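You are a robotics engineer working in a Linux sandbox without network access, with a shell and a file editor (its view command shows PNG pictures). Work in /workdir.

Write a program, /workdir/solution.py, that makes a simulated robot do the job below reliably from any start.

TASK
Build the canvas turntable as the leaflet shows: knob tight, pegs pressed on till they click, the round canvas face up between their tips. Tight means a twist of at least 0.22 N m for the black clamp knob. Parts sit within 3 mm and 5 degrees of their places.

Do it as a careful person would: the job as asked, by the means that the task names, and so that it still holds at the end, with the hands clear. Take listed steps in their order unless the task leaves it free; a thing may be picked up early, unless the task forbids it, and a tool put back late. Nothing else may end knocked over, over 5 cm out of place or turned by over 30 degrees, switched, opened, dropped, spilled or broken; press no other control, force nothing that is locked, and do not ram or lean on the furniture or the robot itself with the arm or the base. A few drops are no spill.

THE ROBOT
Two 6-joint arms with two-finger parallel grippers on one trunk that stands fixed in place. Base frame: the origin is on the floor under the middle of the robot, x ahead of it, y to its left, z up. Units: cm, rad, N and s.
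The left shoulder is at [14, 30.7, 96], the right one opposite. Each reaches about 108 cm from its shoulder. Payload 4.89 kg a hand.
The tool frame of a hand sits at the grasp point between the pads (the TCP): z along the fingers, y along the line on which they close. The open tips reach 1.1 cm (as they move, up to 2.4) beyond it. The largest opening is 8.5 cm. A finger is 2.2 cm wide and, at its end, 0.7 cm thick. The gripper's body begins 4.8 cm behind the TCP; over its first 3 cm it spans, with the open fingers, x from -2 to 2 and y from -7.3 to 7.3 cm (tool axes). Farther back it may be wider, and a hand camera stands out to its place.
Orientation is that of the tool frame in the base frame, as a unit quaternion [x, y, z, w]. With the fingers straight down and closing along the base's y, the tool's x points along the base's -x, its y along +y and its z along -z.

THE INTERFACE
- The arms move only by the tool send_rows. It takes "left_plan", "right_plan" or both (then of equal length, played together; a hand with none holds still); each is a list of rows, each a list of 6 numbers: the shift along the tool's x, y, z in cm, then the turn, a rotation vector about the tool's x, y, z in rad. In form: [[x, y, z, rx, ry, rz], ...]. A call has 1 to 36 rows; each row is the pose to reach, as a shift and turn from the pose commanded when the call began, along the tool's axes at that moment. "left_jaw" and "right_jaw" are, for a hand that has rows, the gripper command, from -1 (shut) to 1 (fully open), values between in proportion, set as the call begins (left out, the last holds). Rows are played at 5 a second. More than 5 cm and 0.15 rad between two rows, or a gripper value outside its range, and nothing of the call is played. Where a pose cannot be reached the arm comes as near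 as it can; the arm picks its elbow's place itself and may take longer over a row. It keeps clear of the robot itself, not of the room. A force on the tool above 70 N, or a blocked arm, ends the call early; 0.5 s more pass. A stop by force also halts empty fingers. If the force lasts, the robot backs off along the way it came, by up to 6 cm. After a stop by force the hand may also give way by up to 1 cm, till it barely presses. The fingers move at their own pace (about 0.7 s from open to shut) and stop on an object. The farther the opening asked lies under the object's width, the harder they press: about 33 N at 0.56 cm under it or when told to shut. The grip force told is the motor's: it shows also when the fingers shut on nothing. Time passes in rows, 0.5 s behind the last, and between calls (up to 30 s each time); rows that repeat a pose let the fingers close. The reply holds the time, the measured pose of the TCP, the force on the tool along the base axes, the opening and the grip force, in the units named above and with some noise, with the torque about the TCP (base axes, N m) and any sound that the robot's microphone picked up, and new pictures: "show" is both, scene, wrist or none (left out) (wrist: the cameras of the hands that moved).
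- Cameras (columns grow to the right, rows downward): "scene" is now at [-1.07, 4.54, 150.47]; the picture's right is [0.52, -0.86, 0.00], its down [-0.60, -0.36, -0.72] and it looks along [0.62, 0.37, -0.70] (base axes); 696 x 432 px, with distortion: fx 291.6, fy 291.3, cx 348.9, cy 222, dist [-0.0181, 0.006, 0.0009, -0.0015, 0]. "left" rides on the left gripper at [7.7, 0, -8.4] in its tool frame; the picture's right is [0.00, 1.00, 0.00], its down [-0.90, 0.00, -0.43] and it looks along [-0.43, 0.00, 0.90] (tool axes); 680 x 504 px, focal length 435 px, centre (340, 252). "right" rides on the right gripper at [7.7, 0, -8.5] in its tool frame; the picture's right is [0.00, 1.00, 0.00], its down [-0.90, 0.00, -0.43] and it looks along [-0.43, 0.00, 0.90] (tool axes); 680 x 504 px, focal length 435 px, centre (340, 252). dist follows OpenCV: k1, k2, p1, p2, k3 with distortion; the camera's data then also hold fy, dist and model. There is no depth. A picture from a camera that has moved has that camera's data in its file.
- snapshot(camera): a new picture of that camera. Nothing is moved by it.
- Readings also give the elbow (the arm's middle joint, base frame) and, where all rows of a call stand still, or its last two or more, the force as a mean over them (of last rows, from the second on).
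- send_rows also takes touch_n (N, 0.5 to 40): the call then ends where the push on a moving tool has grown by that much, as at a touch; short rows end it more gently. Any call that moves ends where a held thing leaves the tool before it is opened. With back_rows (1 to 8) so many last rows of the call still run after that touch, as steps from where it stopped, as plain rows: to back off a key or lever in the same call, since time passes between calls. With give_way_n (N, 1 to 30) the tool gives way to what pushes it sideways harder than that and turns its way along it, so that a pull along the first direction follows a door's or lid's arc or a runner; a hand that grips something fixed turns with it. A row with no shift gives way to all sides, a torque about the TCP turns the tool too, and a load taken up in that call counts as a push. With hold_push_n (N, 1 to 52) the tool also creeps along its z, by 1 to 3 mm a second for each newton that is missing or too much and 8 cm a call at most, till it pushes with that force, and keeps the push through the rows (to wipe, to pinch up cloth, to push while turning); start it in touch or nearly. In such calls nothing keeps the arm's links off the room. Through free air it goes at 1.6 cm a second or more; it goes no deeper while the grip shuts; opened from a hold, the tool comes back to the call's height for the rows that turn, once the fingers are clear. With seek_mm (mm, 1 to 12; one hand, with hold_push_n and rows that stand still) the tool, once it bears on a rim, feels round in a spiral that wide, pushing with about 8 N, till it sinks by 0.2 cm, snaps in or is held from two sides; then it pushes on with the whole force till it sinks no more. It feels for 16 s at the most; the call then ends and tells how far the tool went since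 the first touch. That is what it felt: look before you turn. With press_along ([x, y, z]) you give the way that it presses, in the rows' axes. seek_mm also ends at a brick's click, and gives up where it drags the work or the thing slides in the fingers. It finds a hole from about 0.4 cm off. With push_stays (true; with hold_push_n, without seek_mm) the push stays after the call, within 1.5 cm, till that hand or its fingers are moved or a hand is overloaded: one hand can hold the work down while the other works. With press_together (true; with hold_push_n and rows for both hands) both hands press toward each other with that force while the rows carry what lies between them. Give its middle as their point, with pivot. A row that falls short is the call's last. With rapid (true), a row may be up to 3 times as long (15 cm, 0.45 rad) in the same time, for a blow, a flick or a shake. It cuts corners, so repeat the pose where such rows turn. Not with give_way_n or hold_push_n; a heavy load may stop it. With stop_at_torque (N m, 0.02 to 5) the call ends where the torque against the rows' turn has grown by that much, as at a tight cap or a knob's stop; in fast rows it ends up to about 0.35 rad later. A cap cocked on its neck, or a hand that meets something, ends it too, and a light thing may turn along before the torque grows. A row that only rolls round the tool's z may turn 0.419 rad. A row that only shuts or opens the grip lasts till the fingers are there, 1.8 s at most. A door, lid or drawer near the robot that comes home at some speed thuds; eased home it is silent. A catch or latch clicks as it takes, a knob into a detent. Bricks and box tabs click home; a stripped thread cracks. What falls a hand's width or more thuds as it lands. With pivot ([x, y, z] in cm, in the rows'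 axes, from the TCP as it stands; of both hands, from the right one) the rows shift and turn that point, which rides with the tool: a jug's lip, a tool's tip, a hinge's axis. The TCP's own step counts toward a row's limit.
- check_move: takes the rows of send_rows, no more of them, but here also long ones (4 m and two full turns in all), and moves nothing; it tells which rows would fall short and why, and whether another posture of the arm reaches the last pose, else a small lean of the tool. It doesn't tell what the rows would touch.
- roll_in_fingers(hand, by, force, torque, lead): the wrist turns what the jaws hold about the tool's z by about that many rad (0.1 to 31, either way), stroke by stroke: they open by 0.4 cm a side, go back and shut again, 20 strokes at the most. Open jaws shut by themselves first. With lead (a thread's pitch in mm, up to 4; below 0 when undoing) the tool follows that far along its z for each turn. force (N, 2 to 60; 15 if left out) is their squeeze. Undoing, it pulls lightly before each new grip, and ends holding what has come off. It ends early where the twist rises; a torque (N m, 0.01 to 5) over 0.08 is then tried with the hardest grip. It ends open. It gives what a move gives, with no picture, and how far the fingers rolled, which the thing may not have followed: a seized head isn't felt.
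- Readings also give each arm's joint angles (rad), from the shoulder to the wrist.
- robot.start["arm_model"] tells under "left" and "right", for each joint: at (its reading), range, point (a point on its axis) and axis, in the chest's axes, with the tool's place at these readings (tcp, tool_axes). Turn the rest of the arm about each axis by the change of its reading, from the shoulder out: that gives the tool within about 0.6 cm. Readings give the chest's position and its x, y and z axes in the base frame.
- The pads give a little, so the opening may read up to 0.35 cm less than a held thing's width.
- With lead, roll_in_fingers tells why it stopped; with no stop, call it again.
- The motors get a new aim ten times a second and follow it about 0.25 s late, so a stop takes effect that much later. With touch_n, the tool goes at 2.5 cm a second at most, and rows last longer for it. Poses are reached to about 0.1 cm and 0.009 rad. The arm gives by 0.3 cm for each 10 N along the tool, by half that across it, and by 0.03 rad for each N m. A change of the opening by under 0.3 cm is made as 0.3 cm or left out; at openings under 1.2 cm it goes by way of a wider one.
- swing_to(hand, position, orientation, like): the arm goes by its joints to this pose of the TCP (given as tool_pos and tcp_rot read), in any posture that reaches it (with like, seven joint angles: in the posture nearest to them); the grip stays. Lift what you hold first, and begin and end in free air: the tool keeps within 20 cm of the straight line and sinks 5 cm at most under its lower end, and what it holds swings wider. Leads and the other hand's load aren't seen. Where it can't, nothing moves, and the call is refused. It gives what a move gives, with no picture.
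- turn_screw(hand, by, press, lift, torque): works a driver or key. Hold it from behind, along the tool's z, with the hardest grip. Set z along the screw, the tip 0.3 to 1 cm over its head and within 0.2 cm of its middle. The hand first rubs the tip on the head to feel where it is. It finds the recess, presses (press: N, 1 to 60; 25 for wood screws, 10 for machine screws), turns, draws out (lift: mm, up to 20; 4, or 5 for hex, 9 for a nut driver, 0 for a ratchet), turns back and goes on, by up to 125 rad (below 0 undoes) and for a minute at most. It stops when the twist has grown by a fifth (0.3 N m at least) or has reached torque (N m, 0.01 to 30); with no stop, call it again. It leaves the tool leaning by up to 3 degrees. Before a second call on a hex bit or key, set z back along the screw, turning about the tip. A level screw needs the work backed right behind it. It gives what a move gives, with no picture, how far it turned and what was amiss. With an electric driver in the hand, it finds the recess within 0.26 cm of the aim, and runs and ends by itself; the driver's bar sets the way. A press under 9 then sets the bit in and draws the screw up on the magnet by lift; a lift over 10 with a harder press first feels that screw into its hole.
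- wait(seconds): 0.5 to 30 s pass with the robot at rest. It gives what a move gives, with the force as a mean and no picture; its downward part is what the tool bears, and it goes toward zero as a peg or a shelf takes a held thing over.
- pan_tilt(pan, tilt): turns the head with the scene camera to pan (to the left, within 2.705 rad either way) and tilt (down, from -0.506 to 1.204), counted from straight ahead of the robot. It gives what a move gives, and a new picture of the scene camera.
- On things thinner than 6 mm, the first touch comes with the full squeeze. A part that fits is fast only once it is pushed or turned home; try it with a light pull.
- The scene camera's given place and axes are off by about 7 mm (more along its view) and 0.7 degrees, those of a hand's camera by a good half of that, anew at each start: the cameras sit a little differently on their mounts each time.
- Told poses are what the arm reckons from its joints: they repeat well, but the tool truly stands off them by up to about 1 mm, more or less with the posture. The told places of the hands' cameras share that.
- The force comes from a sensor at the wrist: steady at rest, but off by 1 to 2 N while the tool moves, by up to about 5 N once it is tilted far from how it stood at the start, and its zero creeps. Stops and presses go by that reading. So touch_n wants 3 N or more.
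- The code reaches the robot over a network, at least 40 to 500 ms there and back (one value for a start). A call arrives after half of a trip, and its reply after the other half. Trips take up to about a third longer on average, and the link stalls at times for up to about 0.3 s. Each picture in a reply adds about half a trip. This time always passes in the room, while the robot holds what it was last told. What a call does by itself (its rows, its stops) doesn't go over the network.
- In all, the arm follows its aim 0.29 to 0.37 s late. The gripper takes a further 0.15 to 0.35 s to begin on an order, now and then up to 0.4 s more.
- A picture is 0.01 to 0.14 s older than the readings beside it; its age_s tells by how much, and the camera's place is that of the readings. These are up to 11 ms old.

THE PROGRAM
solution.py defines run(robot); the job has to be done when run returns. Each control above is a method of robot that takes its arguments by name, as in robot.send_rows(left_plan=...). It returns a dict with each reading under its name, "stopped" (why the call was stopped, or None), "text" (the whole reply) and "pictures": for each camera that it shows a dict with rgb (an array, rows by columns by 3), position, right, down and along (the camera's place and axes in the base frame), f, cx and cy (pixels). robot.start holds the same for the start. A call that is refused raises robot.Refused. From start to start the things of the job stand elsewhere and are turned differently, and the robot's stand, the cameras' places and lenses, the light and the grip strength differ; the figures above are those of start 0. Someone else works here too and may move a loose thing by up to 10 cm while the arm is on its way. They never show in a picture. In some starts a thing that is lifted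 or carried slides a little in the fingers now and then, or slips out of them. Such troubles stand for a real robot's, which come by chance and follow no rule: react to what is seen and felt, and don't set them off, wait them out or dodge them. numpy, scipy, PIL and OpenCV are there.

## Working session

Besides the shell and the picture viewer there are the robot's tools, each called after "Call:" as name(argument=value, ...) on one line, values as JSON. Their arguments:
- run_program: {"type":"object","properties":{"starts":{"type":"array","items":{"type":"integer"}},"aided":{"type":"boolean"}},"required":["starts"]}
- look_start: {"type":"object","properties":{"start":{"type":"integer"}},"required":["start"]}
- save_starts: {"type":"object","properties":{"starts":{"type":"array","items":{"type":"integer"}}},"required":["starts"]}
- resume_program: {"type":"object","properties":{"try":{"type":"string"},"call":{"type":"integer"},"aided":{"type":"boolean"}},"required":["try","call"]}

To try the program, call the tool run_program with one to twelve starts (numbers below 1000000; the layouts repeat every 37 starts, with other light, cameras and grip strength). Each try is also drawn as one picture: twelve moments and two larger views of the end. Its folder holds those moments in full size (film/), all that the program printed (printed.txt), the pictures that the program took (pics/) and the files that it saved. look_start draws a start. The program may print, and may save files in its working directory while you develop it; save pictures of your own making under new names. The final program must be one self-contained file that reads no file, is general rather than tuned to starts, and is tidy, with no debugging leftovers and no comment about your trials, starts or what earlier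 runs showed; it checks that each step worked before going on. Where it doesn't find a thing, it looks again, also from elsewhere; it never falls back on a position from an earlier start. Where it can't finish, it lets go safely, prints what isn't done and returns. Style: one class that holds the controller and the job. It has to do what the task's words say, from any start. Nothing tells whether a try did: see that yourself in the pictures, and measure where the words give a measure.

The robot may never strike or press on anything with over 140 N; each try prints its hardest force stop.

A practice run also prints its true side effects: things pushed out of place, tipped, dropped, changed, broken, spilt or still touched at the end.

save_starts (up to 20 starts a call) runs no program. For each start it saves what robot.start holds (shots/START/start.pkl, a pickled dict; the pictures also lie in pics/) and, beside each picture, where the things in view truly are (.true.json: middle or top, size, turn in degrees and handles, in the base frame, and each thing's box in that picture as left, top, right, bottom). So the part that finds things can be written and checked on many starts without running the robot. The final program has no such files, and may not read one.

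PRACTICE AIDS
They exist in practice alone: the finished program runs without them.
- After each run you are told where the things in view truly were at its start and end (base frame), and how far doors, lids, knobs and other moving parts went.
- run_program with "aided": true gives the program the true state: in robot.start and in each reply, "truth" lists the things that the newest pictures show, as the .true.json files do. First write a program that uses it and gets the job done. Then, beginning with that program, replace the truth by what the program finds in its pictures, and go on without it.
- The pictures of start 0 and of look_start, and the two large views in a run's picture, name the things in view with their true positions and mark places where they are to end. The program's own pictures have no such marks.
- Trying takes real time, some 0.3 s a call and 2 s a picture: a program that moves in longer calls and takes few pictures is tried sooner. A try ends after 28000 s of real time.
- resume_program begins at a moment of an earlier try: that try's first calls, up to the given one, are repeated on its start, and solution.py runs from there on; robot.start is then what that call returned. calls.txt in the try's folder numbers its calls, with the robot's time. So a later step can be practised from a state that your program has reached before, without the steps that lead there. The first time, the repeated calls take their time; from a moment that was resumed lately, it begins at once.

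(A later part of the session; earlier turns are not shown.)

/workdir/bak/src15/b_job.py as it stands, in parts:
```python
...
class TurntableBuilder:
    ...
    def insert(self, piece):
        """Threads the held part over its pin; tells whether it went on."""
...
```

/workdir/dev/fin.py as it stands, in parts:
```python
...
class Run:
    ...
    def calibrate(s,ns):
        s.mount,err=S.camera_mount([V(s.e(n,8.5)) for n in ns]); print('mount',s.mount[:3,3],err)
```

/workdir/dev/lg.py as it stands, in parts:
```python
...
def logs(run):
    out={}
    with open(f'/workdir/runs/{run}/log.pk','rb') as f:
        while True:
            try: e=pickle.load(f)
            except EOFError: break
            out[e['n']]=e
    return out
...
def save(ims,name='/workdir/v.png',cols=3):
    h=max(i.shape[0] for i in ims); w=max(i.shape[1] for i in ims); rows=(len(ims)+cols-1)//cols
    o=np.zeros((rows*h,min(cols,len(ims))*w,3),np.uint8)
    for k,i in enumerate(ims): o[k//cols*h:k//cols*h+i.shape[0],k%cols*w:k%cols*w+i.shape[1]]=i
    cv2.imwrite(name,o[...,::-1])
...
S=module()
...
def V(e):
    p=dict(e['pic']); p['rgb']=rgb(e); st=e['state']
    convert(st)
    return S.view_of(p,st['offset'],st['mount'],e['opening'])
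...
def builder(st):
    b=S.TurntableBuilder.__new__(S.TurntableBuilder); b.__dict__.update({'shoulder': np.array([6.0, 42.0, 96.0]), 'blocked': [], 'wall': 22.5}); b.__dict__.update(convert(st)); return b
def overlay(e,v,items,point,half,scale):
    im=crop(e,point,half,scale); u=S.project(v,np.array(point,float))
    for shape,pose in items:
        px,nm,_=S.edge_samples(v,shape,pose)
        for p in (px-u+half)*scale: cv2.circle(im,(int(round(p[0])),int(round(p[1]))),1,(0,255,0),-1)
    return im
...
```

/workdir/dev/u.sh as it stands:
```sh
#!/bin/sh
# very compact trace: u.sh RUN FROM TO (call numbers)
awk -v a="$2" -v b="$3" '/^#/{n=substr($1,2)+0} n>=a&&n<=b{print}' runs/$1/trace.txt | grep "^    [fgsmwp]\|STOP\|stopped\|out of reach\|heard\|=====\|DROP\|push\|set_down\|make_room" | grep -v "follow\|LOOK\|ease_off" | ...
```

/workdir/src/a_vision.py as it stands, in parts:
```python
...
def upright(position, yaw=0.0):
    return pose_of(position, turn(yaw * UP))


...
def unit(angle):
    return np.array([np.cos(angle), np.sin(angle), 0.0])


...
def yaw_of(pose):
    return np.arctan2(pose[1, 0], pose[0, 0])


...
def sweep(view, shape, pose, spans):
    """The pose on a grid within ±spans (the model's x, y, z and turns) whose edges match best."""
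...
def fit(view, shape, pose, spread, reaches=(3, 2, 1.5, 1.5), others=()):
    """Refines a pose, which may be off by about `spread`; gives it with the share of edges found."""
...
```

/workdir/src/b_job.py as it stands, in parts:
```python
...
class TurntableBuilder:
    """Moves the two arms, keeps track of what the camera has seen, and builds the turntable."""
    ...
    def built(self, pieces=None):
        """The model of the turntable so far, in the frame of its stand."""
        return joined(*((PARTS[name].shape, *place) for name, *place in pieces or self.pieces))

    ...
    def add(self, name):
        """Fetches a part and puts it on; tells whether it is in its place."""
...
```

Call:
run_program(starts=[142,143,144,145,146,147,148,149,150,151,152,153], aided=false)

```text
start 142: the program ran to its end; ended at 721 s after 331 calls; force stops 0; side effects: none; picture: runs/039_start142/film.png
truly, at the start (base frame, cm): turntable foot middle [66.2, 47.8, 77.2], turned -49.0 degrees; bronze thrust washer middle [42.8, 81.2, 75.9], turned -44.0 degrees; ball bearing middle [73.6, 32.9, 75.4], turned -50.0 degrees; aluminium platter middle [52.4, 73.5, 78.7], turned -24.0 degrees; purple turntable arm middle [32.6, 69.5, 76.6], turned 46.0 degrees; purple turntable arm middle [36.5, 65.8, 76.6], turned -134.0 degrees; purple turntable arm middle [40.4, 62.1, 76.6], turned -134.0 degrees; purple turntable arm middle [44.3, 58.4, 76.6], turned 46.0 degrees; yellow clamp ring middle [78.6, 27.0, 75.5], turned -50.0 degrees; round blank canvas middle [89.4, 34.4, 79.7], turned -50.0 degrees; black clamp knob middle [84.2, 20.3, 75.8], turned -50.0 degrees; orange canvas peg middle [68.5, 27.4, 77.2], turned -50.0 degrees; orange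 canvas peg middle [71.9, 23.3, 77.2], turned -50.0 degrees; orange canvas peg middle [75.4, 19.2, 77.2], turned -50.0 degrees; orange canvas peg middle [78.9, 15.0, 77.2], turned -50.0 degrees; arm board middle [44.3, 70.1, 75.4], turned -44.0 degrees
truly, at the end (base frame, cm): turntable foot middle [66.2, 47.8, 77.2], turned -49.0 degrees; aluminium platter middle [66.2, 47.8, 81.4], turned -37.0 degrees; purple turntable arm middle [70.7, 44.4, 82.1], turned -38.0 degrees; purple turntable arm middle [61.7, 51.3, 82.1], turned 143.0 degrees; purple turntable arm middle [62.8, 43.3, 82.1], turned -125.0 degrees; round blank canvas middle [66.1, 47.8, 86.6], turned -65.0 degrees; orange canvas peg middle [71.2, 54.4, 84.3], turned 19.0 degrees; orange canvas peg middle [59.6, 52.9, 84.4], turned -83.0 degrees; orange canvas peg middle [61.3, 41.2, 84.4], turned 9.0 degrees; orange canvas peg middle [72.8, 42.8, 84.4], turned -78.0 degrees; turntable leaflet middle [88.9, 70.6, 87.3], turned -54.0 degrees; canvas board middle [83.6, 29.6, 76.4], turned -50.0 degrees
truly, parts that move: berry bottle lid turns from 0 (shut) to 150 (open) degrees: 0 at the start, 0 to 0 on the way, 0 at the end
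The turntable is built.

start 143: the program ran to its end; ended at 674 s after 312 calls; force stops 0; side effects: none; picture: runs/039_start143/film.png
truly, at the start (base frame, cm): turntable foot middle [59.6, 54.1, 77.2], turned -36.0 degrees; bronze thrust washer middle [41.5, 81.5, 75.9], turned -45.0 degrees; ball bearing middle [71.4, 32.3, 75.4], turned -45.0 degrees; aluminium platter middle [50.9, 73.5, 78.7], turned -25.0 degrees; purple turntable arm middle [31.1, 70.1, 76.6], turned 45.0 degrees; purple turntable arm middle [34.9, 66.2, 76.6], turned -135.0 degrees; purple turntable arm middle [38.7, 62.4, 76.6], turned -135.0 degrees; purple turntable arm middle [42.5, 58.6, 76.6], turned 45.0 degrees; yellow clamp ring middle [76.9, 26.8, 75.5], turned -45.0 degrees; round blank canvas middle [87.0, 35.2, 79.7], turned -45.0 degrees; black clamp knob middle [83.1, 20.7, 75.8], turned -45.0 degrees; orange canvas peg middle [66.8, 26.4, 77.2], turned -45.0 degrees; orange canvas peg middle [70.6, 22.6, 77.2], turned -45.0 degrees; orange canvas peg middle [74.4, 18.7, 77.2], turned -45.0 degrees; orange canvas peg middle [78.3, 14.9, 77.2], turned -45.0 degrees; arm board middle [42.8, 70.3, 75.4], turned -45.0 degrees
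truly, at the end (base frame, cm): turntable foot middle [59.6, 54.1, 77.2], turned -36.0 degrees; aluminium platter middle [59.5, 54.1, 81.4], turned -31.0 degrees; purple turntable arm middle [64.4, 51.2, 82.1], turned -32.0 degrees; purple turntable arm middle [54.7, 57.0, 82.1], turned 149.0 degrees; purple turntable arm middle [56.7, 49.2, 82.1], turned -119.0 degrees; purple turntable arm middle [62.4, 59.0, 82.1], turned 59.0 degrees; yellow clamp ring middle [59.6, 54.1, 82.6], turned -43.0 degrees; round blank canvas middle [87.0, 35.2, 79.7], turned -45.0 degrees; black clamp knob middle [59.5, 54.1, 84.1], turned -23.0 degrees; orange canvas peg middle [63.7, 61.2, 84.4], turned 16.0 degrees; orange canvas peg middle [52.5, 58.4, 84.4], turned -71.0 degrees; orange canvas peg middle [55.4, 47.0, 84.4], turned 21.0 degrees; orange canvas peg middle [66.5, 49.9, 84.4], turned -65.0 degrees; turntable leaflet middle [79.6, 79.4, 87.3], turned -50.0 degrees; arm board middle [42.8, 70.3, 75.4], turned -45.0 degrees; canvas board middle [81.7, 29.9, 76.4], turned -45.0 degrees
truly, parts that move: violet bottle lid turns from 0 (shut) to 150 (open) degrees: 0 at the start, 0 to 0 on the way, 0 at the end
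Stopped: the turntable isn't to be seen at rest. Not done: canvas.

start 144: the program ran to its end; ended at 661 s after 342 calls; force stops 0; side effects: none; picture: runs/039_start144/film.png
truly, at the start (base frame, cm): turntable foot middle [66.0, 55.2, 77.2], turned -66.0 degrees; ball bearing middle [71.6, 32.2, 75.4], turned -47.0 degrees; aluminium platter middle [51.9, 73.7, 78.7], turned -22.0 degrees; purple turntable arm middle [32.3, 69.1, 76.6], turned 48.0 degrees; purple turntable arm middle [36.3, 65.5, 76.6], turned -132.0 degrees; purple turntable arm middle [40.4, 61.9, 76.6], turned -132.0 degrees; purple turntable arm middle [44.4, 58.3, 76.6], turned 48.0 degrees; yellow clamp ring middle [76.9, 26.5, 75.5], turned -47.0 degrees; round blank canvas middle [87.2, 34.6, 79.7], turned -47.0 degrees; black clamp knob middle [82.9, 20.2, 75.8], turned -47.0 degrees; orange canvas peg middle [66.7, 26.4, 77.2], turned -47.0 degrees; orange canvas peg middle [70.4, 22.5, 77.2], turned -47.0 degrees; orange canvas peg middle [74.1, 18.6, 77.2], turned -47.0 degrees; orange canvas peg middle [77.8, 14.6, 77.2], turned -47.0 degrees; arm board middle [44.0, 70.0, 75.4], turned -42.0 degrees; teal bottle lid middle [83.4, -21.6, 77.8], turned to 0.0 degrees (shut 0.0, open 150.0)
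truly, at the end (base frame, cm): turntable foot middle [66.0, 55.2, 77.2], turned -66.0 degrees; aluminium platter middle [66.0, 55.2, 81.4], turned -33.0 degrees; purple turntable arm middle [61.2, 58.3, 82.1], turned 146.0 degrees; purple turntable arm middle [62.9, 50.4, 82.1], turned -120.0 degrees; round blank canvas middle [66.0, 55.1, 86.6], turned -60.0 degrees; orange canvas peg middle [70.5, 62.1, 84.4], turned 13.0 degrees; orange canvas peg middle [59.1, 59.7, 84.4], turned -74.0 degrees; orange canvas peg middle [61.6, 48.2, 84.4], turned 19.0 degrees; orange canvas peg middle [72.9, 50.7, 84.4], turned -69.0 degrees; turntable leaflet middle [88.9, 69.6, 87.3], turned -43.0 degrees; arm board middle [44.0, 70.0, 75.4], turned -42.0 degrees; canvas board middle [81.7, 29.5, 76.4], turned -47.0 degrees
truly, parts that move: teal bottle lid turns from 0 (shut) to 150 (open) degrees: 0 at the start, 0 to 0 on the way, 0 at the end; berry bottle lid turns from 0 (shut) to 150 (open) degrees: 0 at the start, 0 to 0 on the way, 0 at the end
The turntable is built.

start 145: the program ran to its end; ended at 721 s after 331 calls; force stops 0; side effects: none; picture: runs/039_start145/film.png
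truly, at the start (base frame, cm): turntable foot middle [63.8, 51.0, 77.2], turned -45.0 degrees; bronze thrust washer middle [41.5, 81.1, 75.9], turned -39.0 degrees; ball bearing middle [71.5, 32.2, 75.4], turned -42.0 degrees; aluminium platter middle [51.6, 74.1, 78.7], turned -19.0 degrees; purple turntable arm middle [32.2, 68.6, 76.6], turned 51.0 degrees; purple turntable arm middle [36.4, 65.2, 76.6], turned -129.0 degrees; purple turntable arm middle [40.6, 61.8, 76.6], turned -129.0 degrees; purple turntable arm middle [44.8, 58.4, 76.6], turned 51.0 degrees; yellow clamp ring middle [77.3, 26.9, 75.5], turned -42.0 degrees; round blank canvas middle [86.9, 35.8, 79.7], turned -42.0 degrees; black clamp knob middle [83.8, 21.1, 75.8], turned -42.0 degrees; orange canvas peg middle [67.2, 26.0, 77.2], turned -42.0 degrees; orange canvas peg middle [71.2, 22.4, 77.2], turned -42.0 degrees; orange canvas peg middle [75.2, 18.8, 77.2], turned -42.0 degrees; orange canvas peg middle [79.2, 15.1, 77.2], turned -42.0 degrees; arm board middle [43.9, 70.1, 75.4], turned -39.0 degrees
truly, at the end (base frame, cm): turntable foot middle [63.8, 51.0, 77.2], turned -45.0 degrees; aluminium platter middle [63.7, 51.0, 81.4], turned -35.0 degrees; purple turntable arm middle [59.1, 54.3, 82.1], turned 145.0 degrees; purple turntable arm middle [60.5, 46.4, 82.1], turned -123.0 degrees; round blank canvas middle [63.8, 51.0, 86.6], turned -63.0 degrees; orange canvas peg middle [68.5, 57.7, 84.4], turned 14.0 degrees; orange canvas peg middle [57.0, 55.8, 84.4], turned -73.0 degrees; orange canvas peg middle [59.1, 44.2, 84.4], turned 20.0 degrees; orange canvas peg middle [70.5, 46.2, 84.4], turned -68.0 degrees; turntable leaflet middle [84.0, 74.8, 87.3], turned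 -48.0 degrees; canvas board middle [81.9, 30.2, 76.4], turned -42.0 degrees; arm board middle [43.9, 70.1, 75.4], turned -39.0 degrees
The turntable is built.

start 146: the program ran to its end; ended at 734 s after 332 calls; force stops 0; side effects: none; picture: runs/039_start146/film.png
truly, at the start (base frame, cm): turntable foot middle [66.0, 48.7, 77.2], turned -15.0 degrees; bronze thrust washer middle [43.1, 81.0, 75.9], turned -42.0 degrees; ball bearing middle [72.7, 33.2, 75.4], turned -45.0 degrees; aluminium platter middle [53.0, 73.6, 78.7], turned -22.0 degrees; purple turntable arm middle [33.4, 68.9, 76.6], turned 48.0 degrees; purple turntable arm middle [37.4, 65.4, 76.6], turned -132.0 degrees; purple turntable arm middle [41.5, 61.8, 76.6], turned -132.0 degrees; purple turntable arm middle [45.5, 58.2, 76.6], turned 48.0 degrees; yellow clamp ring middle [78.2, 27.7, 75.5], turned -45.0 degrees; round blank canvas middle [88.2, 36.1, 79.7], turned -45.0 degrees; black clamp knob middle [84.4, 21.6, 75.8], turned -45.0 degrees; orange canvas peg middle [68.0, 27.2, 77.2], turned -45.0 degrees; orange canvas peg middle [71.9, 23.4, 77.2], turned -45.0 degrees; orange canvas peg middle [75.7, 19.6, 77.2], turned -45.0 degrees; orange canvas peg middle [79.6, 15.8, 77.2], turned -45.0 degrees; arm board middle [45.1, 69.9, 75.4], turned -42.0 degrees
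truly, at the end (base frame, cm): turntable foot middle [66.0, 48.7, 77.2], turned -15.0 degrees; aluminium platter middle [65.9, 48.7, 81.4], turned -36.0 degrees; purple turntable arm middle [61.4, 52.0, 82.1], turned 143.0 degrees; purple turntable arm middle [62.6, 44.1, 82.1], turned -124.0 degrees; round blank canvas middle [66.0, 48.6, 86.6], turned -63.0 degrees; orange canvas peg middle [70.8, 55.4, 84.4], turned 11.0 degrees; orange canvas peg middle [59.3, 53.6, 84.4], turned -76.0 degrees; orange canvas peg middle [61.2, 41.9, 84.4], turned 15.0 degrees; orange canvas peg middle [72.6, 43.8, 84.4], turned -70.0 degrees; turntable leaflet middle [88.1, 69.2, 87.3], turned -43.0 degrees; canvas board middle [82.9, 30.8, 76.4], turned -45.0 degrees
truly, parts that move: berry bottle lid turns from 0 (shut) to 150 (open) degrees: 0 at the start, 0 to 0 on the way, 0 at the end
The turntable is built.

start 147: the program ran to its end; ended at 696 s after 244 calls; force stops 0; side effects: none; picture: runs/039_start147/film.png
truly, at the start (base frame, cm): turntable foot middle [64.1, 52.2, 77.2], turned -47.0 degrees; ball bearing middle [71.8, 32.8, 75.4], turned -40.0 degrees; aluminium platter middle [50.9, 73.5, 78.7], turned -25.0 degrees; purple turntable arm middle [31.0, 70.1, 76.6], turned 45.0 degrees; purple turntable arm middle [34.9, 66.3, 76.6], turned -135.0 degrees; purple turntable arm middle [38.7, 62.4, 76.6], turned -135.0 degrees; purple turntable arm middle [42.5, 58.6, 76.6], turned 45.0 degrees; yellow clamp ring middle [77.7, 27.8, 75.5], turned -40.0 degrees; round blank canvas middle [87.0, 36.9, 79.7], turned -40.0 degrees; black clamp knob middle [84.3, 22.1, 75.8], turned -40.0 degrees; orange canvas peg middle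 [67.6, 26.5, 77.2], turned -40.0 degrees; orange canvas peg middle [71.7, 23.0, 77.2], turned -40.0 degrees; orange canvas peg middle [75.8, 19.5, 77.2], turned -40.0 degrees; orange canvas peg middle [79.9, 16.0, 77.2], turned -40.0 degrees; arm board middle [42.8, 70.4, 75.4], turned -45.0 degrees
truly, at the end (base frame, cm): turntable foot middle [64.1, 52.2, 77.2], turned -47.0 degrees; aluminium platter middle [64.2, 52.2, 81.4], turned -39.0 degrees; purple turntable arm middle [31.0, 70.1, 76.6], turned 45.0 degrees; purple turntable arm middle [54.6, 53.1, 75.1], turned -102.0 degrees; purple turntable arm middle [60.7, 47.7, 82.1], turned -128.0 degrees; purple turntable arm middle [67.7, 56.6, 82.1], turned 52.0 degrees; yellow clamp ring middle [77.7, 27.8, 75.5], turned -40.0 degrees; round blank canvas middle [87.0, 36.9, 79.7], turned -40.0 degrees; black clamp knob middle [84.3, 22.1, 75.8], turned -40.0 degrees; orange canvas peg middle [67.6, 26.5, 77.2], turned -40.0 degrees; orange canvas peg middle [71.7, 23.0, 77.2], turned -40.0 degrees; orange canvas peg middle [75.8, 19.5, 77.2], turned -40.0 degrees; orange canvas peg middle [79.9, 16.0, 77.2], turned -40.0 degrees; turntable leaflet middle [93.3, 63.2, 87.3], turned -48.0 degrees; canvas board middle [82.2, 31.2, 76.4], turned -40.0 degrees; arm board middle [42.8, 70.4, 75.4], turned -45.0 degrees
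The arm slipped from the fingers.
Stopped: the arm won't go into its place. Not done: arm, arm, ring, knob, peg, peg, peg, peg, canvas.

start 148: the program ran to its end; ended at 656 s after 333 calls; force stops 0; side effects: none; picture: runs/039_start148/film.png
truly, at the start (base frame, cm): turntable foot middle [68.9, 50.5, 77.2], turned -70.0 degrees; bronze thrust washer middle [40.9, 81.1, 75.9], turned -36.0 degrees; ball bearing middle [72.8, 32.5, 75.4], turned -45.0 degrees; aluminium platter middle [51.4, 74.6, 78.7], turned -16.0 degrees; purple turntable arm middle [32.2, 68.3, 76.6], turned 54.0 degrees; purple turntable arm middle [36.6, 65.0, 76.6], turned -126.0 degrees; purple turntable arm middle [40.9, 61.8, 76.6], turned -126.0 degrees; purple turntable arm middle [45.3, 58.6, 76.6], turned 54.0 degrees; yellow clamp ring middle [78.4, 27.0, 75.5], turned -45.0 degrees; round blank canvas middle [88.4, 35.3, 79.7], turned -45.0 degrees; black clamp knob middle [84.5, 20.8, 75.8], turned -45.0 degrees; orange canvas peg middle [68.2, 26.6, 77.2], turned -45.0 degrees; orange canvas peg middle [72.0, 22.8, 77.2], turned -45.0 degrees; orange canvas peg middle [75.8, 18.9, 77.2], turned -45.0 degrees; orange canvas peg middle [79.6, 15.1, 77.2], turned -45.0 degrees; arm board middle [43.8, 70.3, 75.4], turned -36.0 degrees
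truly, at the end (base frame, cm): turntable foot middle [68.9, 50.5, 77.2], turned -70.0 degrees; aluminium platter middle [68.8, 50.5, 81.4], turned -37.0 degrees; purple turntable arm middle [64.3, 53.9, 82.1], turned 143.0 degrees; purple turntable arm middle [65.5, 46.0, 82.1], turned -124.0 degrees; round blank canvas middle [68.9, 50.5, 86.6], turned -64.0 degrees; orange canvas peg middle [73.8, 57.1, 84.4], turned 10.0 degrees; orange canvas peg middle [62.3, 55.5, 84.4], turned -77.0 degrees; orange canvas peg middle [64.1, 43.9, 84.4], turned 16.0 degrees; orange canvas peg middle [75.4, 45.6, 84.4], turned -73.0 degrees; turntable leaflet middle [88.4, 71.7, 87.3], turned -54.0 degrees; canvas board middle [83.1, 30.0, 76.4], turned -45.0 degrees
truly, parts that move: berry bottle lid turns from 0 (shut) to 150 (open) degrees: 0 at the start, 0 to 0 on the way, 0 at the end; violet bottle lid turns from 0 (shut) to 150 (open) degrees: 0 at the start, 0 to 0 on the way, 0 at the end
The turntable is built.

start 149: the program ran to its end; ended at 750 s after 337 calls; force stops 0; side effects: none; picture: runs/039_start149/film.png
truly, at the start (base frame, cm): turntable foot middle [65.2, 53.3, 77.2], turned -49.0 degrees; bronze thrust washer middle [42.5, 80.2, 75.9], turned -39.0 degrees; ball bearing middle [71.3, 32.6, 75.4], turned -45.0 degrees; aluminium platter middle [52.7, 73.2, 78.7], turned -19.0 degrees; purple turntable arm middle [33.3, 67.7, 76.6], turned 51.0 degrees; purple turntable arm middle [37.5, 64.3, 76.6], turned -129.0 degrees; purple turntable arm middle [41.6, 60.9, 76.6], turned -129.0 degrees; purple turntable arm middle [45.8, 57.5, 76.6], turned 51.0 degrees; yellow clamp ring middle [76.8, 27.1, 75.5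], turned -45.0 degrees; round blank canvas middle [86.8, 35.5, 79.7], turned -45.0 degrees; black clamp knob middle [83.0, 21.0, 75.8], turned -45.0 degrees; orange canvas peg middle [66.6, 26.7, 77.2], turned -45.0 degrees; orange canvas peg middle [70.5, 22.9, 77.2], turned -45.0 degrees; orange canvas peg middle [74.3, 19.1, 77.2], turned -45.0 degrees; orange canvas peg middle [78.1, 15.3, 77.2], turned -45.0 degrees; arm board middle [44.9, 69.2, 75.4], turned -39.0 degrees
truly, at the end (base frame, cm): turntable foot middle [65.2, 53.3, 77.2], turned -49.0 degrees; aluminium platter middle [65.2, 53.4, 81.4], turned -34.0 degrees; purple turntable arm middle [60.4, 56.6, 82.1], turned 146.0 degrees; purple turntable arm middle [62.0, 48.6, 82.1], turned -122.0 degrees; round blank canvas middle [65.2, 53.3, 86.6], turned -61.0 degrees; orange canvas peg middle [69.8, 60.2, 84.3], turned 13.0 degrees; orange canvas peg middle [58.3, 58.0, 84.4], turned -75.0 degrees; orange canvas peg middle [60.6, 46.4, 84.4], turned 18.0 degrees; orange canvas peg middle [72.0, 48.7, 84.4], turned -69.0 degrees; turntable leaflet middle [91.2, 67.5, 87.3], turned -52.0 degrees; canvas board middle [81.5, 30.2, 76.4], turned -45.0 degrees; arm board middle [44.9, 69.2, 75.4], turned -39.0 degrees
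The arm slipped from the fingers.
The turntable is built.

start 150: the program ran to its end; ended at 917 s after 406 calls; force stops 0; side effects: none; picture: runs/039_start150/film.png
truly, at the start (base frame, cm): turntable foot middle [59.4, 48.0, 77.2], turned -76.0 degrees; bronze thrust washer middle [40.8, 81.0, 75.9], turned -41.0 degrees; ball bearing middle [72.8, 32.5, 75.4], turned -45.0 degrees; aluminium platter middle [50.9, 73.8, 78.7], turned -21.0 degrees; purple turntable arm middle [31.3, 68.8, 76.6], turned 49.0 degrees; purple turntable arm middle [35.4, 65.3, 76.6], turned -131.0 degrees; purple turntable arm middle [39.5, 61.7, 76.6], turned -131.0 degrees; purple turntable arm middle [43.6, 58.2, 76.6], turned 49.0 degrees; yellow clamp ring middle [78.4, 27.0, 75.5], turned -45.0 degrees; round blank canvas middle [88.4, 35.3, 79.7], turned -45.0 degrees; black clamp knob middle [84.5, 20.8, 75.8], turned -45.0 degrees; orange canvas peg middle [68.2, 26.6, 77.2], turned -45.0 degrees; orange canvas peg middle [72.0, 22.8, 77.2], turned -45.0 degrees; orange canvas peg middle [75.8, 18.9, 77.2], turned -45.0 degrees; orange canvas peg middle [79.6, 15.1, 77.2], turned -45.0 degrees; arm board middle [43.0, 70.0, 75.4], turned -41.0 degrees
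truly, at the end (base frame, cm): turntable foot middle [59.4, 48.0, 77.2], turned -76.0 degrees; aluminium platter middle [59.5, 48.0, 81.4], turned -33.0 degrees; purple turntable arm middle [54.7, 51.1, 82.1], turned 147.0 degrees; purple turntable arm middle [56.4, 43.2, 82.1], turned -121.0 degrees; round blank canvas middle [59.4, 48.0, 86.6], turned -57.0 degrees; orange canvas peg middle [63.9, 54.9, 84.4], turned 14.0 degrees; orange canvas peg middle [52.5, 52.5, 84.4], turned -74.0 degrees; orange canvas peg middle [55.1, 41.0, 84.4], turned 19.0 degrees; orange canvas peg middle [66.4, 43.6, 84.4], turned -77.0 degrees; turntable leaflet middle [87.3, 72.3, 87.3], turned -53.0 degrees; canvas board middle [83.1, 30.0, 76.4], turned -45.0 degrees; arm board middle [43.0, 70.0, 75.4], turned -41.0 degrees
truly, parts that move: teal bottle lid turns from 0 (shut) to 150 (open) degrees: 0 at the start, 0 to 0 on the way, 0 at the end
The turntable is built.

start 151: the program ran to its end; ended at 678 s after 326 calls; force stops 0; side effects: none; picture: runs/039_start151/film.png
truly, at the start (base frame, cm): turntable foot middle [64.7, 47.1, 77.2], turned -64.0 degrees; bronze thrust washer middle [41.2, 81.4, 75.9], turned -40.0 degrees; ball bearing middle [72.3, 33.6, 75.4], turned -49.0 degrees; aluminium platter middle [51.2, 74.3, 78.7], turned -20.0 degrees; purple turntable arm middle [31.8, 69.1, 76.6], turned 50.0 degrees; purple turntable arm middle [35.9, 65.6, 76.6], turned -130.0 degrees; purple turntable arm middle [40.0, 62.2, 76.6], turned -130.0 degrees; purple turntable arm middle [44.2, 58.7, 76.6], turned 50.0 degrees; yellow clamp ring middle [77.4, 27.7, 75.5], turned -49.0 degrees; round blank canvas middle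 [88.0, 35.4, 79.7], turned -49.0 degrees; black clamp knob middle [83.2, 21.2, 75.8], turned -49.0 degrees; orange canvas peg middle [67.2, 27.9, 77.2], turned -49.0 degrees; orange canvas peg middle [70.8, 23.9, 77.2], turned -49.0 degrees; orange canvas peg middle [74.4, 19.8, 77.2], turned -49.0 degrees; orange canvas peg middle [77.9, 15.8, 77.2], turned -49.0 degrees; arm board middle [43.4, 70.4, 75.4], turned -40.0 degrees
truly, at the end (base frame, cm): turntable foot middle [64.7, 47.1, 77.2], turned -64.0 degrees; aluminium platter middle [64.6, 47.1, 81.4], turned -34.0 degrees; purple turntable arm middle [59.9, 50.3, 82.1], turned 146.0 degrees; purple turntable arm middle [61.5, 42.4, 82.1], turned -122.0 degrees; round blank canvas middle [64.7, 47.1, 86.6], turned -60.0 degrees; orange canvas peg middle [69.2, 53.9, 84.4], turned 23.0 degrees; orange canvas peg middle [57.8, 51.7, 84.4], turned -79.0 degrees; orange canvas peg middle [60.2, 40.2, 84.4], turned 14.0 degrees; orange canvas peg middle [71.5, 42.5, 84.4], turned -73.0 degrees; turntable leaflet middle [89.2, 70.5, 87.3], turned -37.0 degrees; canvas board middle [82.3, 30.5, 76.4], turned -49.0 degrees
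truly, parts that move: gold bottle lid turns from 0 (shut) to 150 (open) degrees: 0 at the start, 0 to 0 on the way, 0 at the end; berry bottle lid turns from 0 (shut) to 150 (open) degrees: 0 at the start, 0 to 0 on the way, 0 at the end
The turntable is built.

start 152: the program ran to its end; ended at 718 s after 342 calls; force stops 0; side effects: none; picture: runs/039_start152/film.png
truly, at the start (base frame, cm): turntable foot middle [59.8, 50.9, 77.2], turned -49.0 degrees; bronze thrust washer middle [42.6, 80.4, 75.9], turned -42.0 degrees; ball bearing middle [71.6, 32.9, 75.4], turned -41.0 degrees; aluminium platter middle [52.4, 73.0, 78.7], turned -22.0 degrees; purple turntable arm middle [32.7, 68.4, 76.6], turned 48.0 degrees; purple turntable arm middle [36.8, 64.8, 76.6], turned -132.0 degrees; purple turntable arm middle [40.8, 61.2, 76.6], turned -132.0 degrees; purple turntable arm middle [44.8, 57.6, 76.6], turned 48.0 degrees; yellow clamp ring middle [77.5, 27.8, 75.5], turned -41.0 degrees; round blank canvas middle [86.9, 36.8, 79.7], turned -41.0 degrees; black clamp knob middle [84.1, 22.1, 75.8], turned -41.0 degrees; orange canvas peg middle [67.4, 26.6, 77.2], turned -41.0 degrees; orange canvas peg middle [71.5, 23.1, 77.2], turned -41.0 degrees; orange canvas peg middle [75.6, 19.6, 77.2], turned -41.0 degrees; orange canvas peg middle [79.6, 16.0, 77.2], turned -41.0 degrees; arm board middle [44.5, 69.3, 75.4], turned -42.0 degrees
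truly, at the end (base frame, cm): turntable foot middle [59.8, 50.9, 77.2], turned -49.0 degrees; aluminium platter middle [59.8, 50.9, 81.4], turned -33.0 degrees; purple turntable arm middle [55.0, 54.0, 82.1], turned 147.0 degrees; purple turntable arm middle [56.7, 46.1, 82.1], turned -121.0 degrees; round blank canvas middle [59.7, 50.8, 86.6], turned -60.0 degrees; orange canvas peg middle [64.3, 57.8, 84.4], turned 18.0 degrees; orange canvas peg middle [52.9, 55.4, 84.4], turned -70.0 degrees; orange canvas peg middle [55.4, 43.9, 84.4], turned -30.0 degrees; orange canvas peg middle [66.7, 46.4, 84.4], turned -65.0 degrees; turntable leaflet middle [84.2, 76.0, 87.3], turned -34.0 degrees; arm board middle [44.5, 69.3, 75.4], turned -42.0 degrees; canvas board middle [82.0, 31.2, 76.4], turned -41.0 degrees
The turntable is built.

start 153: the program ran to its end; ended at 985 s after 398 calls; force stops 0; side effects: none; picture: runs/039_start153/film.png
truly, at the start (base frame, cm): turntable foot middle [62.0, 51.9, 77.2], turned -50.0 degrees; bronze thrust washer middle [41.5, 81.5, 75.9], turned -45.0 degrees; ball bearing middle [72.1, 32.3, 75.4], turned -45.0 degrees; aluminium platter middle [50.9, 73.5, 78.7], turned -25.0 degrees; purple turntable arm middle [31.1, 70.1, 76.6], turned 45.0 degrees; purple turntable arm middle [34.9, 66.2, 76.6], turned -135.0 degrees; purple turntable arm middle [38.7, 62.4, 76.6], turned -135.0 degrees; purple turntable arm middle [42.5, 58.6, 76.6], turned 45.0 degrees; yellow clamp ring middle [77.6, 26.7, 75.5], turned -45.0 degrees; round blank canvas middle [87.7, 35.0, 79.7], turned -45.0 degrees; black clamp knob middle [83.7, 20.5, 75.8], turned -45.0 degrees; orange canvas peg middle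 [67.4, 26.4, 77.2], turned -45.0 degrees; orange canvas peg middle [71.2, 22.5, 77.2], turned -45.0 degrees; orange canvas peg middle [75.0, 18.7, 77.2], turned -45.0 degrees; orange canvas peg middle [78.7, 14.8, 77.2], turned -45.0 degrees; arm board middle [42.8, 70.3, 75.4], turned -45.0 degrees
truly, at the end (base frame, cm): turntable foot middle [62.0, 51.9, 77.2], turned -50.0 degrees; aluminium platter middle [61.9, 51.9, 81.4], turned -34.0 degrees; purple turntable arm middle [57.2, 55.1, 82.1], turned 146.0 degrees; purple turntable arm middle [58.8, 47.2, 82.1], turned -122.0 degrees; round blank canvas middle [61.9, 51.9, 86.6], turned -61.0 degrees; orange canvas peg middle [66.5, 58.7, 84.4], turned 13.0 degrees; orange canvas peg middle [55.1, 56.5, 84.4], turned -74.0 degrees; orange canvas peg middle [57.4, 45.0, 84.4], turned 12.0 degrees; orange canvas peg middle [68.8, 47.3, 84.4], turned 16.0 degrees; turntable leaflet middle [86.9, 72.8, 87.3], turned -50.0 degrees; arm board middle [42.8, 70.3, 75.4], turned -45.0 degrees; canvas board middle [82.3, 29.7, 76.4], turned -45.0 degrees
truly, parts that move: teal bottle lid turns from 0 (shut) to 150 (open) degrees: 0 at the start, 0 to 0 on the way, 0 at the end; gold bottle lid turns from 0 (shut) to 150 (open) degrees: 0 at the start, 0 to 0 on the way, 0 at the end
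The arm slipped from the fingers.
The peg slipped from the fingers.
The turntable is built.
```

```bash
cd /workdir; tail -32 runs/039_start143/calls.txt | cut -c1-220; ls runs/039_start143/pics | tail -24; cat dev/sheet.py; cat dev/fin.py
```

```text
281 592.2 s send_rows
282 593.8 s send_rows
283 595.8 s send_rows
284 595.9 s snapshot
285 600.1 s send_rows
286 600.2 s snapshot
287 605.0 s send_rows
288 605.2 s snapshot
289 608.7 s send_rows
290 610.5 s send_rows
291 612.6 s send_rows
292 614.0 s send_rows
293 615.4 s send_rows
294 616.8 s send_rows
295 618.2 s send_rows
296 620.0 s send_rows
297 622.9 s send_rows
298 623.1 s snapshot
299 625.0 s send_rows
300 625.1 s snapshot
301 635.1 s send_rows
302 635.3 s snapshot
303 646.1 s send_rows
304 646.4 s snapshot
305 648.8 s send_rows
306 648.9 s snapshot
307 659.9 s send_rows
308 660.1 s snapshot
309 662.5 s send_rows
310 662.7 s snapshot
311 672.7 s send_rows
312 674.3 s send_rows
320_left.json
320_left.png
323_left.json
323_left.png
327_left.json
327_left.png
329_left.json
329_left.png
331_left.json
331_left.png
342_left.json
342_left.png
344_left.json
344_left.png
346_left.json
346_left.png
348_left.json
348_left.png
350_left.json
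350_left.png
353_left.json
353_left.png
355_left.json
355_left.png
import sys, cv2, numpy as np
run=sys.argv[1]; ns=sys.argv[2:]
ims=[]
for n in ns:
    im=cv2.imread(f'/workdir/runs/{run}/pics/{int(n):03d}_left.png'); im=(255*(im/255.)**0.75).astype(np.uint8)
    im=cv2.resize(im,None,fx=0.62,fy=0.62,interpolation=cv2.INTER_AREA); cv2.putText(im,n,(5,20),0,0.7,(0,255,0),2); ims.append(im)
h,w=ims[0].shape[:2]; c=4; r=(len(ims)+c-1)//c; o=np.zeros((r*h,c*w,3),np.uint8)
for k,i in enumerate(ims): o[k//c*h:(k//c+1)*h,k%c*w:(k%c+1)*w]=i
cv2.imwrite('/workdir/v.png',o)
"""views of a final-build run"""
import json,glob,pickle
from lg import *
from scipy.spatial.transform import Rotation
class Run:
    def __init__(s,run,start):
        s.run=run; st=pickle.load(open(f'/workdir/shots/{start}/start.pkl','rb'))
        tool=S.pose_of(st['left_tool_pos'],Rotation.from_quat(st['left_tcp_rot']).as_matrix())
        s.offset=np.array(st['pictures']['left']['position'])-S.carry(tool,S.CAMERA_PLACE); s.mount=np.eye(4)
        s.ns=sorted(int(f.split('/')[-1][:3]) for f in glob.glob(f'/workdir/runs/{run}/pics/*_left.json'))[1:]
    def e(s,n,opening=3.6):
        d=json.load(open(f'/workdir/runs/{s.run}/pics/{n:03d}_left.json')); im=cv2.imread(f'/workdir/runs/{s.run}/pics/{n:03d}_left.png')[...,::-1]
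        d={k:(np.array(v) if isinstance(v,list) else v) for k,v in d.items()}; d['png']=cv2.imencode('.png',np.ascontiguousarray(im))[1]
        return dict(n=n,pic=d,opening=opening,state=dict(offset=s.offset,mount=s.mount,rails=None))
    def calibrate(s,ns):
        s.mount,err=S.camera_mount([V(s.e(n,8.5)) for n in ns]); print('mount',s.mount[:3,3],err)
```

```bash
cd /workdir; python3 dev/sheet.py 039_start143 320 323 327 329 331 342 344 346 348 350 353 355; ls runs/039_start143/pics | grep left.png | head -16 | tr '\n' ' '; ls shots | tr '\n' ' '
```

```text
000_left.png 004_left.png 006_left.png 009_left.png 012_left.png 014_left.png 017_left.png 020_left.png 022_left.png 025_left.png 029_left.png 031_left.png 036_left.png 039_left.png 041_left.png 044_left.png 0 1 10 11 12 121 13 14 15 16 17 18 19 2 20 21 22 23 24 25 26 27 28 29 3 30 31 32 33 34 35 36 4 5 6 7 8 9 
```

View /workdir/v.png

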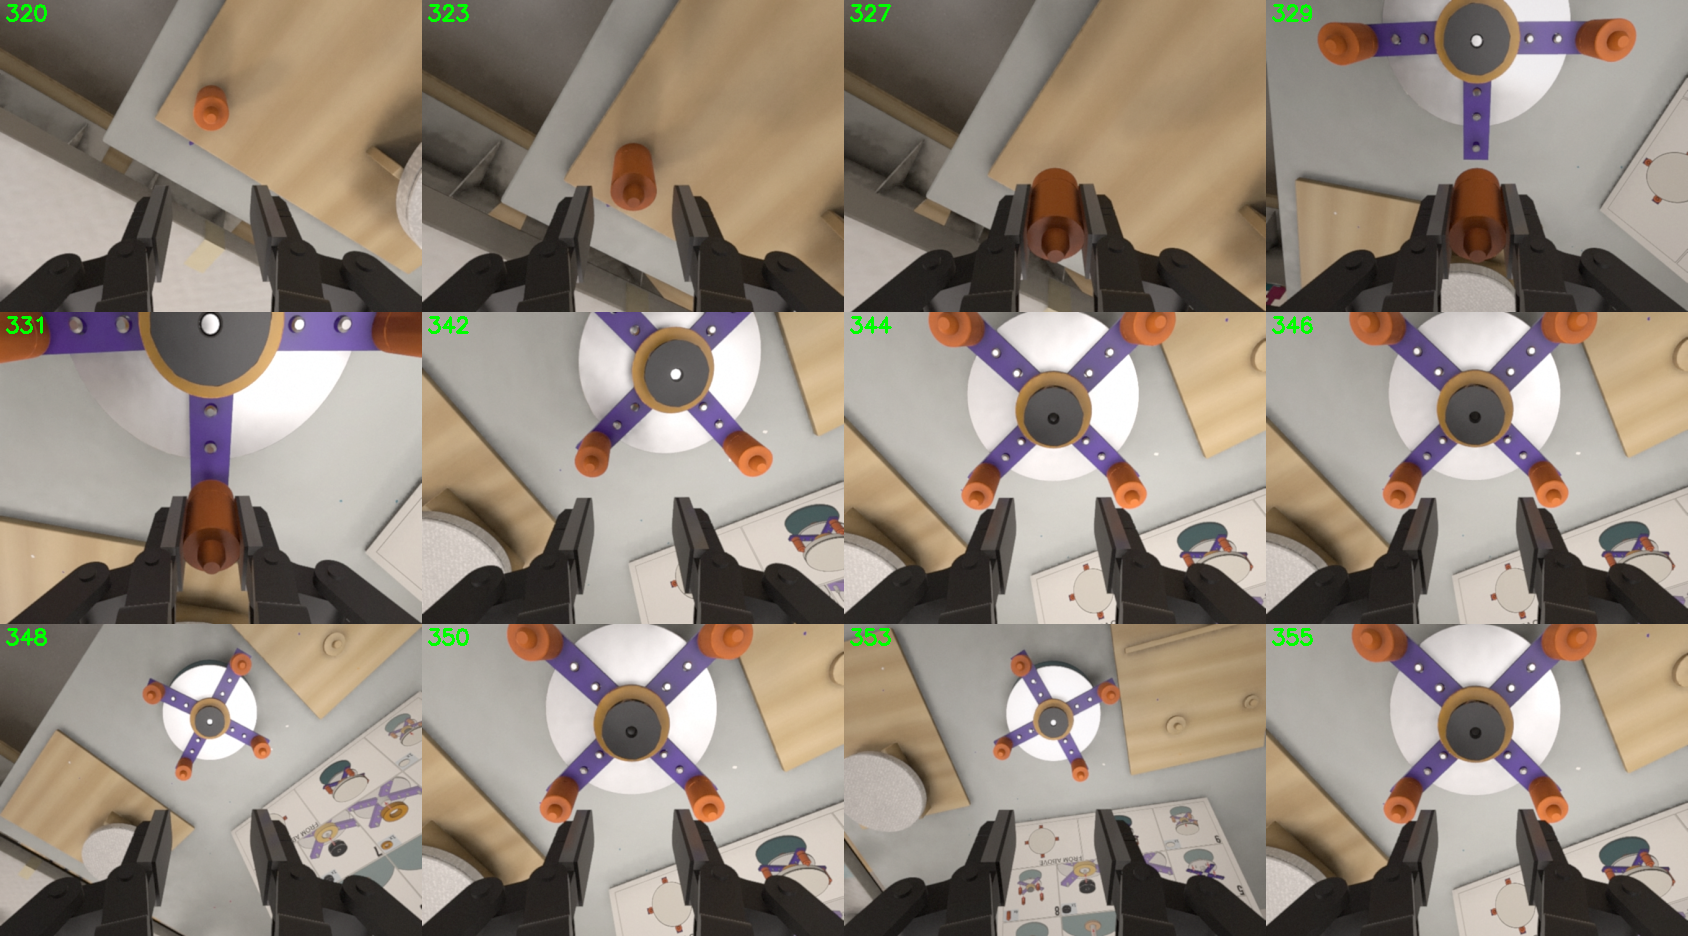

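Call:
save_starts(starts=[143,147])

```text
shots/143: start.pkl, pics/000_scene.true.json, pics/000_right.true.json, pics/000_left.true.json
shots/147: start.pkl, pics/000_scene.true.json, pics/000_right.true.json, pics/000_left.true.json
```

```bash
cd /workdir; cat > dev/t58.py <<'E'
import sys; sys.path.insert(0,'/workdir/dev')
from fin import *
r=Run('039_start143',143); r.calibrate([12,14,17,20,22,25])
b=S.TurntableBuilder.__new__(S.TurntableBuilder)
P=S.PARTS
b.pieces=[('foot',0,0,0)]+[(n,P[n].seat-74,0.,0.) for n in ('washer','bearing','platter')]+[('arm',P['arm'].seat-74,4.8,w) for w in S.ROWS]+[('ring',8.,0.,0.),('knob',9.2,0.,0.)]+[('peg',8.,8.3,w) for w in S.ROWS]
shape=b.built(b.pieces[3:]); ims=[]
for n in (342,344,346,348,350,353,355):
    e=r.e(n,3.8); v=V(e); g=S.upright((59.55,54.1,74),np.radians(14))
    p=S.sweep(v,shape,g,[.3,.3,0,0,0,.1]); p,s=S.fit(v,shape,p,[1,1,0,0,0,.1])
    q=p
    for re in ((5,4,3,2),(3,2,1.5,1.5)): q,s2=S.fit(v,shape,q,[1,1,.3,.03,.03,.05],re)
    print(n,p[:3,3],round(np.degrees(S.yaw_of(p)),1),round(s,2),'free',q[:3,3],np.degrees(q[:2,2]),round(s2,2),'noise',v.noise)
    if n in (344,355): ims+=[overlay(e,v,[(shape,p)],(59.5,54.1,82),200,2)]
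save(ims,cols=2)
E
python3 dev/t58.py
```

```text
mount [-0.08  0.19 -0.06] 0.16219368062073158
342 [59.5  54.16 74.  ] 14.2 0.65 free [59.48 54.19 73.91] [ 0.2  -0.07] 0.69 noise 1.4602988
344 [59.5  54.16 74.  ] 14.1 0.55 free [59.49 54.21 73.87] [ 0.31 -0.13] 0.61 noise 1.4870467
346 [59.5  54.13 74.  ] 14.3 0.53 free [59.48 54.18 73.85] [ 0.31 -0.11] 0.61 noise 1.5076048
348 [59.45 54.22 74.  ] 14.2 0.68 free [59.29 54.26 73.74] [ 1.39 -0.28] 0.71 noise 1.6131835
350 [59.48 54.15 74.  ] 14.1 0.54 free [59.47 54.2  73.86] [ 0.34 -0.14] 0.61 noise 1.510879
353 [59.45 54.19 74.  ] 14.2 0.67 free [59.3  54.18 73.84] [1.27 0.16] 0.69 noise 1.7326832
355 [59.5  54.14 74.  ] 14.2 0.54 free [59.47 54.19 73.87] [ 0.37 -0.1 ] 0.61 noise 1.5163815
```

View /workdir/v.png

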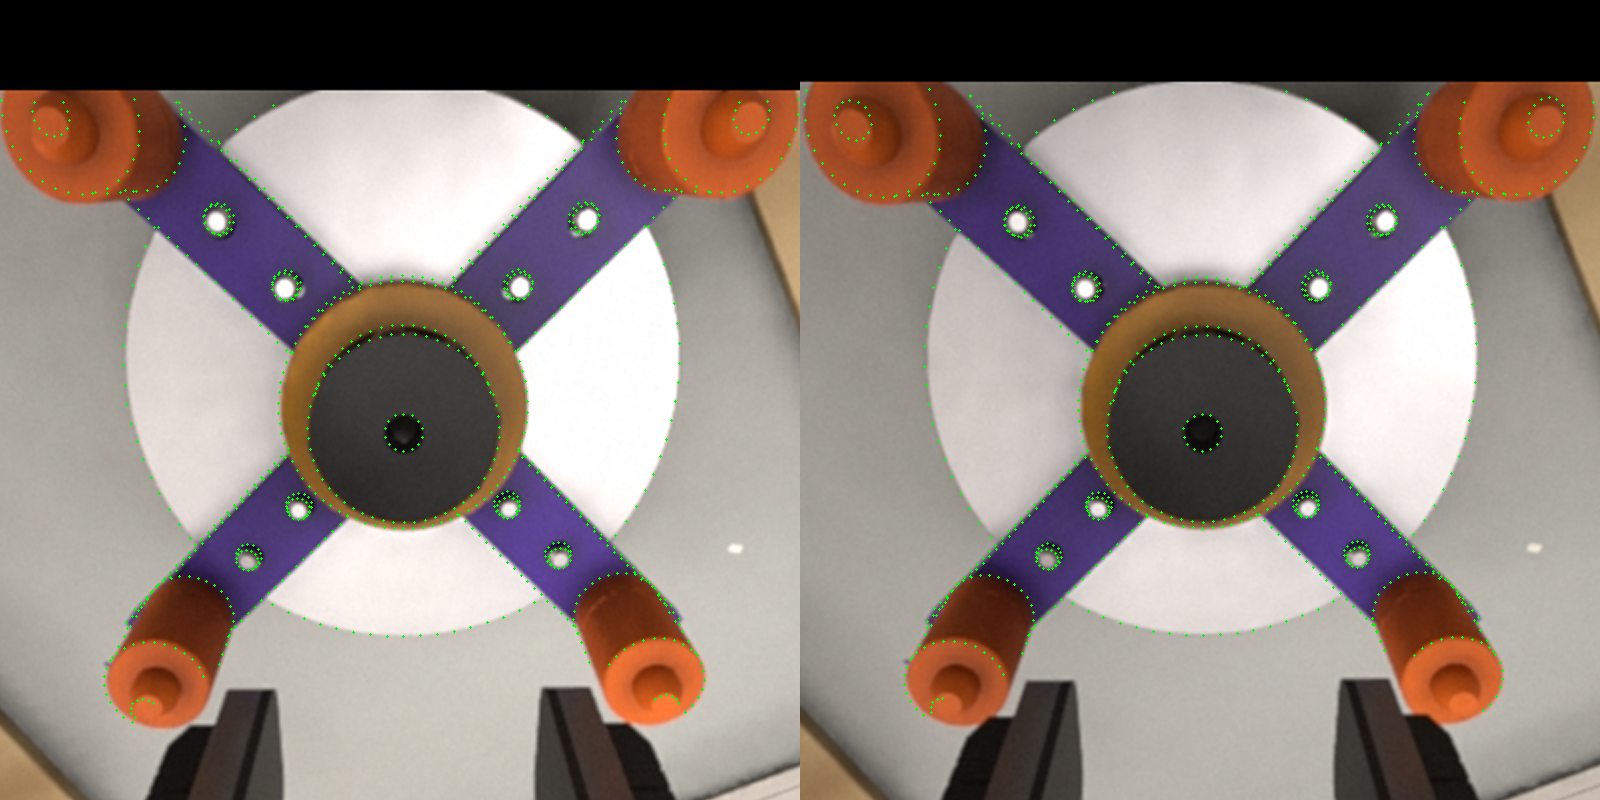

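```bash
cd /workdir; cat > dev/t59.py <<'E'
import os; os.environ['OMP_NUM_THREADS']='1'
import sys,glob,copy; sys.path.insert(0,'/workdir/dev')
from lg import *
import collections
out=collections.defaultdict(list); rng=np.random.default_rng(0)
for d in sorted(glob.glob('/workdir/runs/03[016]*'))+sorted(glob.glob('/workdir/runs/028*')):
    if not os.path.exists(d+'/log.pk'): continue
    L=logs(os.path.basename(d)); ks=sorted(L); done=set()
    for k,k2 in zip(ks,ks[1:]):
        e=L[k]
        if not e['where'].startswith('seated') or not e['truth']: continue
        st=L[k2]['state']; n=len(e['state']['pieces'])
        if len(st['pieces'])!=n or n in done or n not in (4,5,8,10,12,14): continue
        done.add(n); b=builder(copy.deepcopy(st)); v=V(e); sh=b.built(b.pieces[3:])
        def f(g): return S.fit(v,sh,S.sweep(v,sh,g,[.3,.3,0,0,0,.1]),[1,1,0,0,0,.1])[1]
        out[n].append((f(b.stand),f(b.stand@S.upright((0,0,0),rng.uniform(0.22,0.7)*rng.choice([-1,1]))),f(b.stand@S.upright(S.unit(rng.uniform(0,6.3))*rng.uniform(0.7,2)))))
for n in sorted(out):
    a=np.array(out[n]); print(n,len(a),'right',np.percentile(a[:,0],[0,10,50]),'spun',np.percentile(a[:,1],[50,90,100]),'shifted',np.percentile(a[:,2],[50,90,100]))
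E
timeout 400 python3 dev/t59.py
```

```text
4 22 right [0.67 0.72 0.74] spun [0.31 0.35 0.36] shifted [0.12 0.19 0.24]
5 22 right [0.67 0.68 0.73] spun [0.25 0.28 0.3 ] shifted [0.16 0.26 0.28]
8 19 right [0.62 0.65 0.7 ] spun [0.15 0.2  0.23] shifted [0.18 0.27 0.29]
10 17 right [0.6  0.63 0.67] spun [0.28 0.31 0.32] shifted [0.19 0.22 0.23]
12 17 right [0.6  0.62 0.66] spun [0.28 0.31 0.34] shifted [0.21 0.25 0.34]
14 15 right [0.64 0.67 0.7 ] spun [0.27 0.29 0.29] shifted [0.19 0.25 0.3 ]
```

```bash
cd /workdir; ls runs/039_start147/pics | grep left.png | sed 's/_left.png//' | tr '\n' ' '; echo; ls runs/039_start150/pics | grep left.png | sed 's/_left.png//' | tr '\n' ' '; echo; sh dev/u.sh 036_start136 121 160
```

```text
000 004 006 009 012 014 017 020 022 025 029 031 036 039 041 049 052 054 059 062 064 074 077 080 084 087 089 094 096 099 103 106 108 113 115 118 122 124 127 131 134 136 140 144 146 149 152 154 160 162 165 167 173 175 178 180 186 188 190 193 195 201 203 206 208 213 216 218 221 226 228 231 233 238 240 243 245 250 252 255 257 262 264 267 269 274 276 279 281 286 
000 004 006 009 012 014 017 020 022 025 029 032 037 040 043 048 051 053 058 061 063 073 076 078 083 086 088 093 095 098 102 105 107 112 114 117 121 124 126 131 133 135 140 142 145 149 151 154 158 161 163 167 170 172 176 179 181 185 188 190 194 196 199 249 251 253 257 260 262 272 275 277 281 283 285 295 297 299 303 305 308 317 319 322 326 328 330 340 342 344 346 351 358 360 362 423 425 428 430 432 437 443 445 448 457 
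===== arm FAILED@121
 find (arm) -> P[53.05 52.83 75.08] yaw-125.6 tilt89.8 ([52.4, 52.2, 75.1], -125.0, 90)
 make_room (arm P[53.05 52.83 75.08] yaw-125.6 tilt89.8) -> False 
#130 move<grasp<add n10 {'touch_n': 5} l[53.28, 52.61, 79.1] F[-0.4, 1.0, 0.6] w1.68 STOP: 
 grasp (arm) -> False 
===== arm FAILED@134
 find (arm) -> P[53.73 52.34 75. ] yaw-125.5 tilt89.9 ([52.4, 52.2, 75.1], -125.0, 90)
 make_room (arm P[53.73 52.34 75. ] yaw-125.5 tilt89.9) -> False 
#141 move<grasp<add n9 {'touch_n': 5} l[53.29, 52.7, 78.98] F[-0.9, 1.2, 1.0] w1.47 STOP: 
 grasp (arm) -> False 
===== arm FAILED@145
 find (arm) -> P[53.71 52.33 75.01] yaw-125.6 tilt89.9 ([52.4, 52.2, 75.1], -125.0, 90)
 make_room (arm P[53.71 52.33 75.01] yaw-125.6 tilt89.9) -> False 
#152 move<grasp<add n9 {'touch_n': 5} l[53.33, 52.68, 78.99] F[-0.4, 0.7, 0.5] w1.47 STOP: 
 grasp (arm) -> False 
===== arm FAILED@156
 find (arm) -> P[53.03 52.81 75.08] yaw-125.5 tilt89.7 ([52.4, 52.2, 75.1], -125.0, 90)
 make_room (arm P[53.03 52.81 75.08] yaw-125.5 tilt89.7) -> False 
```

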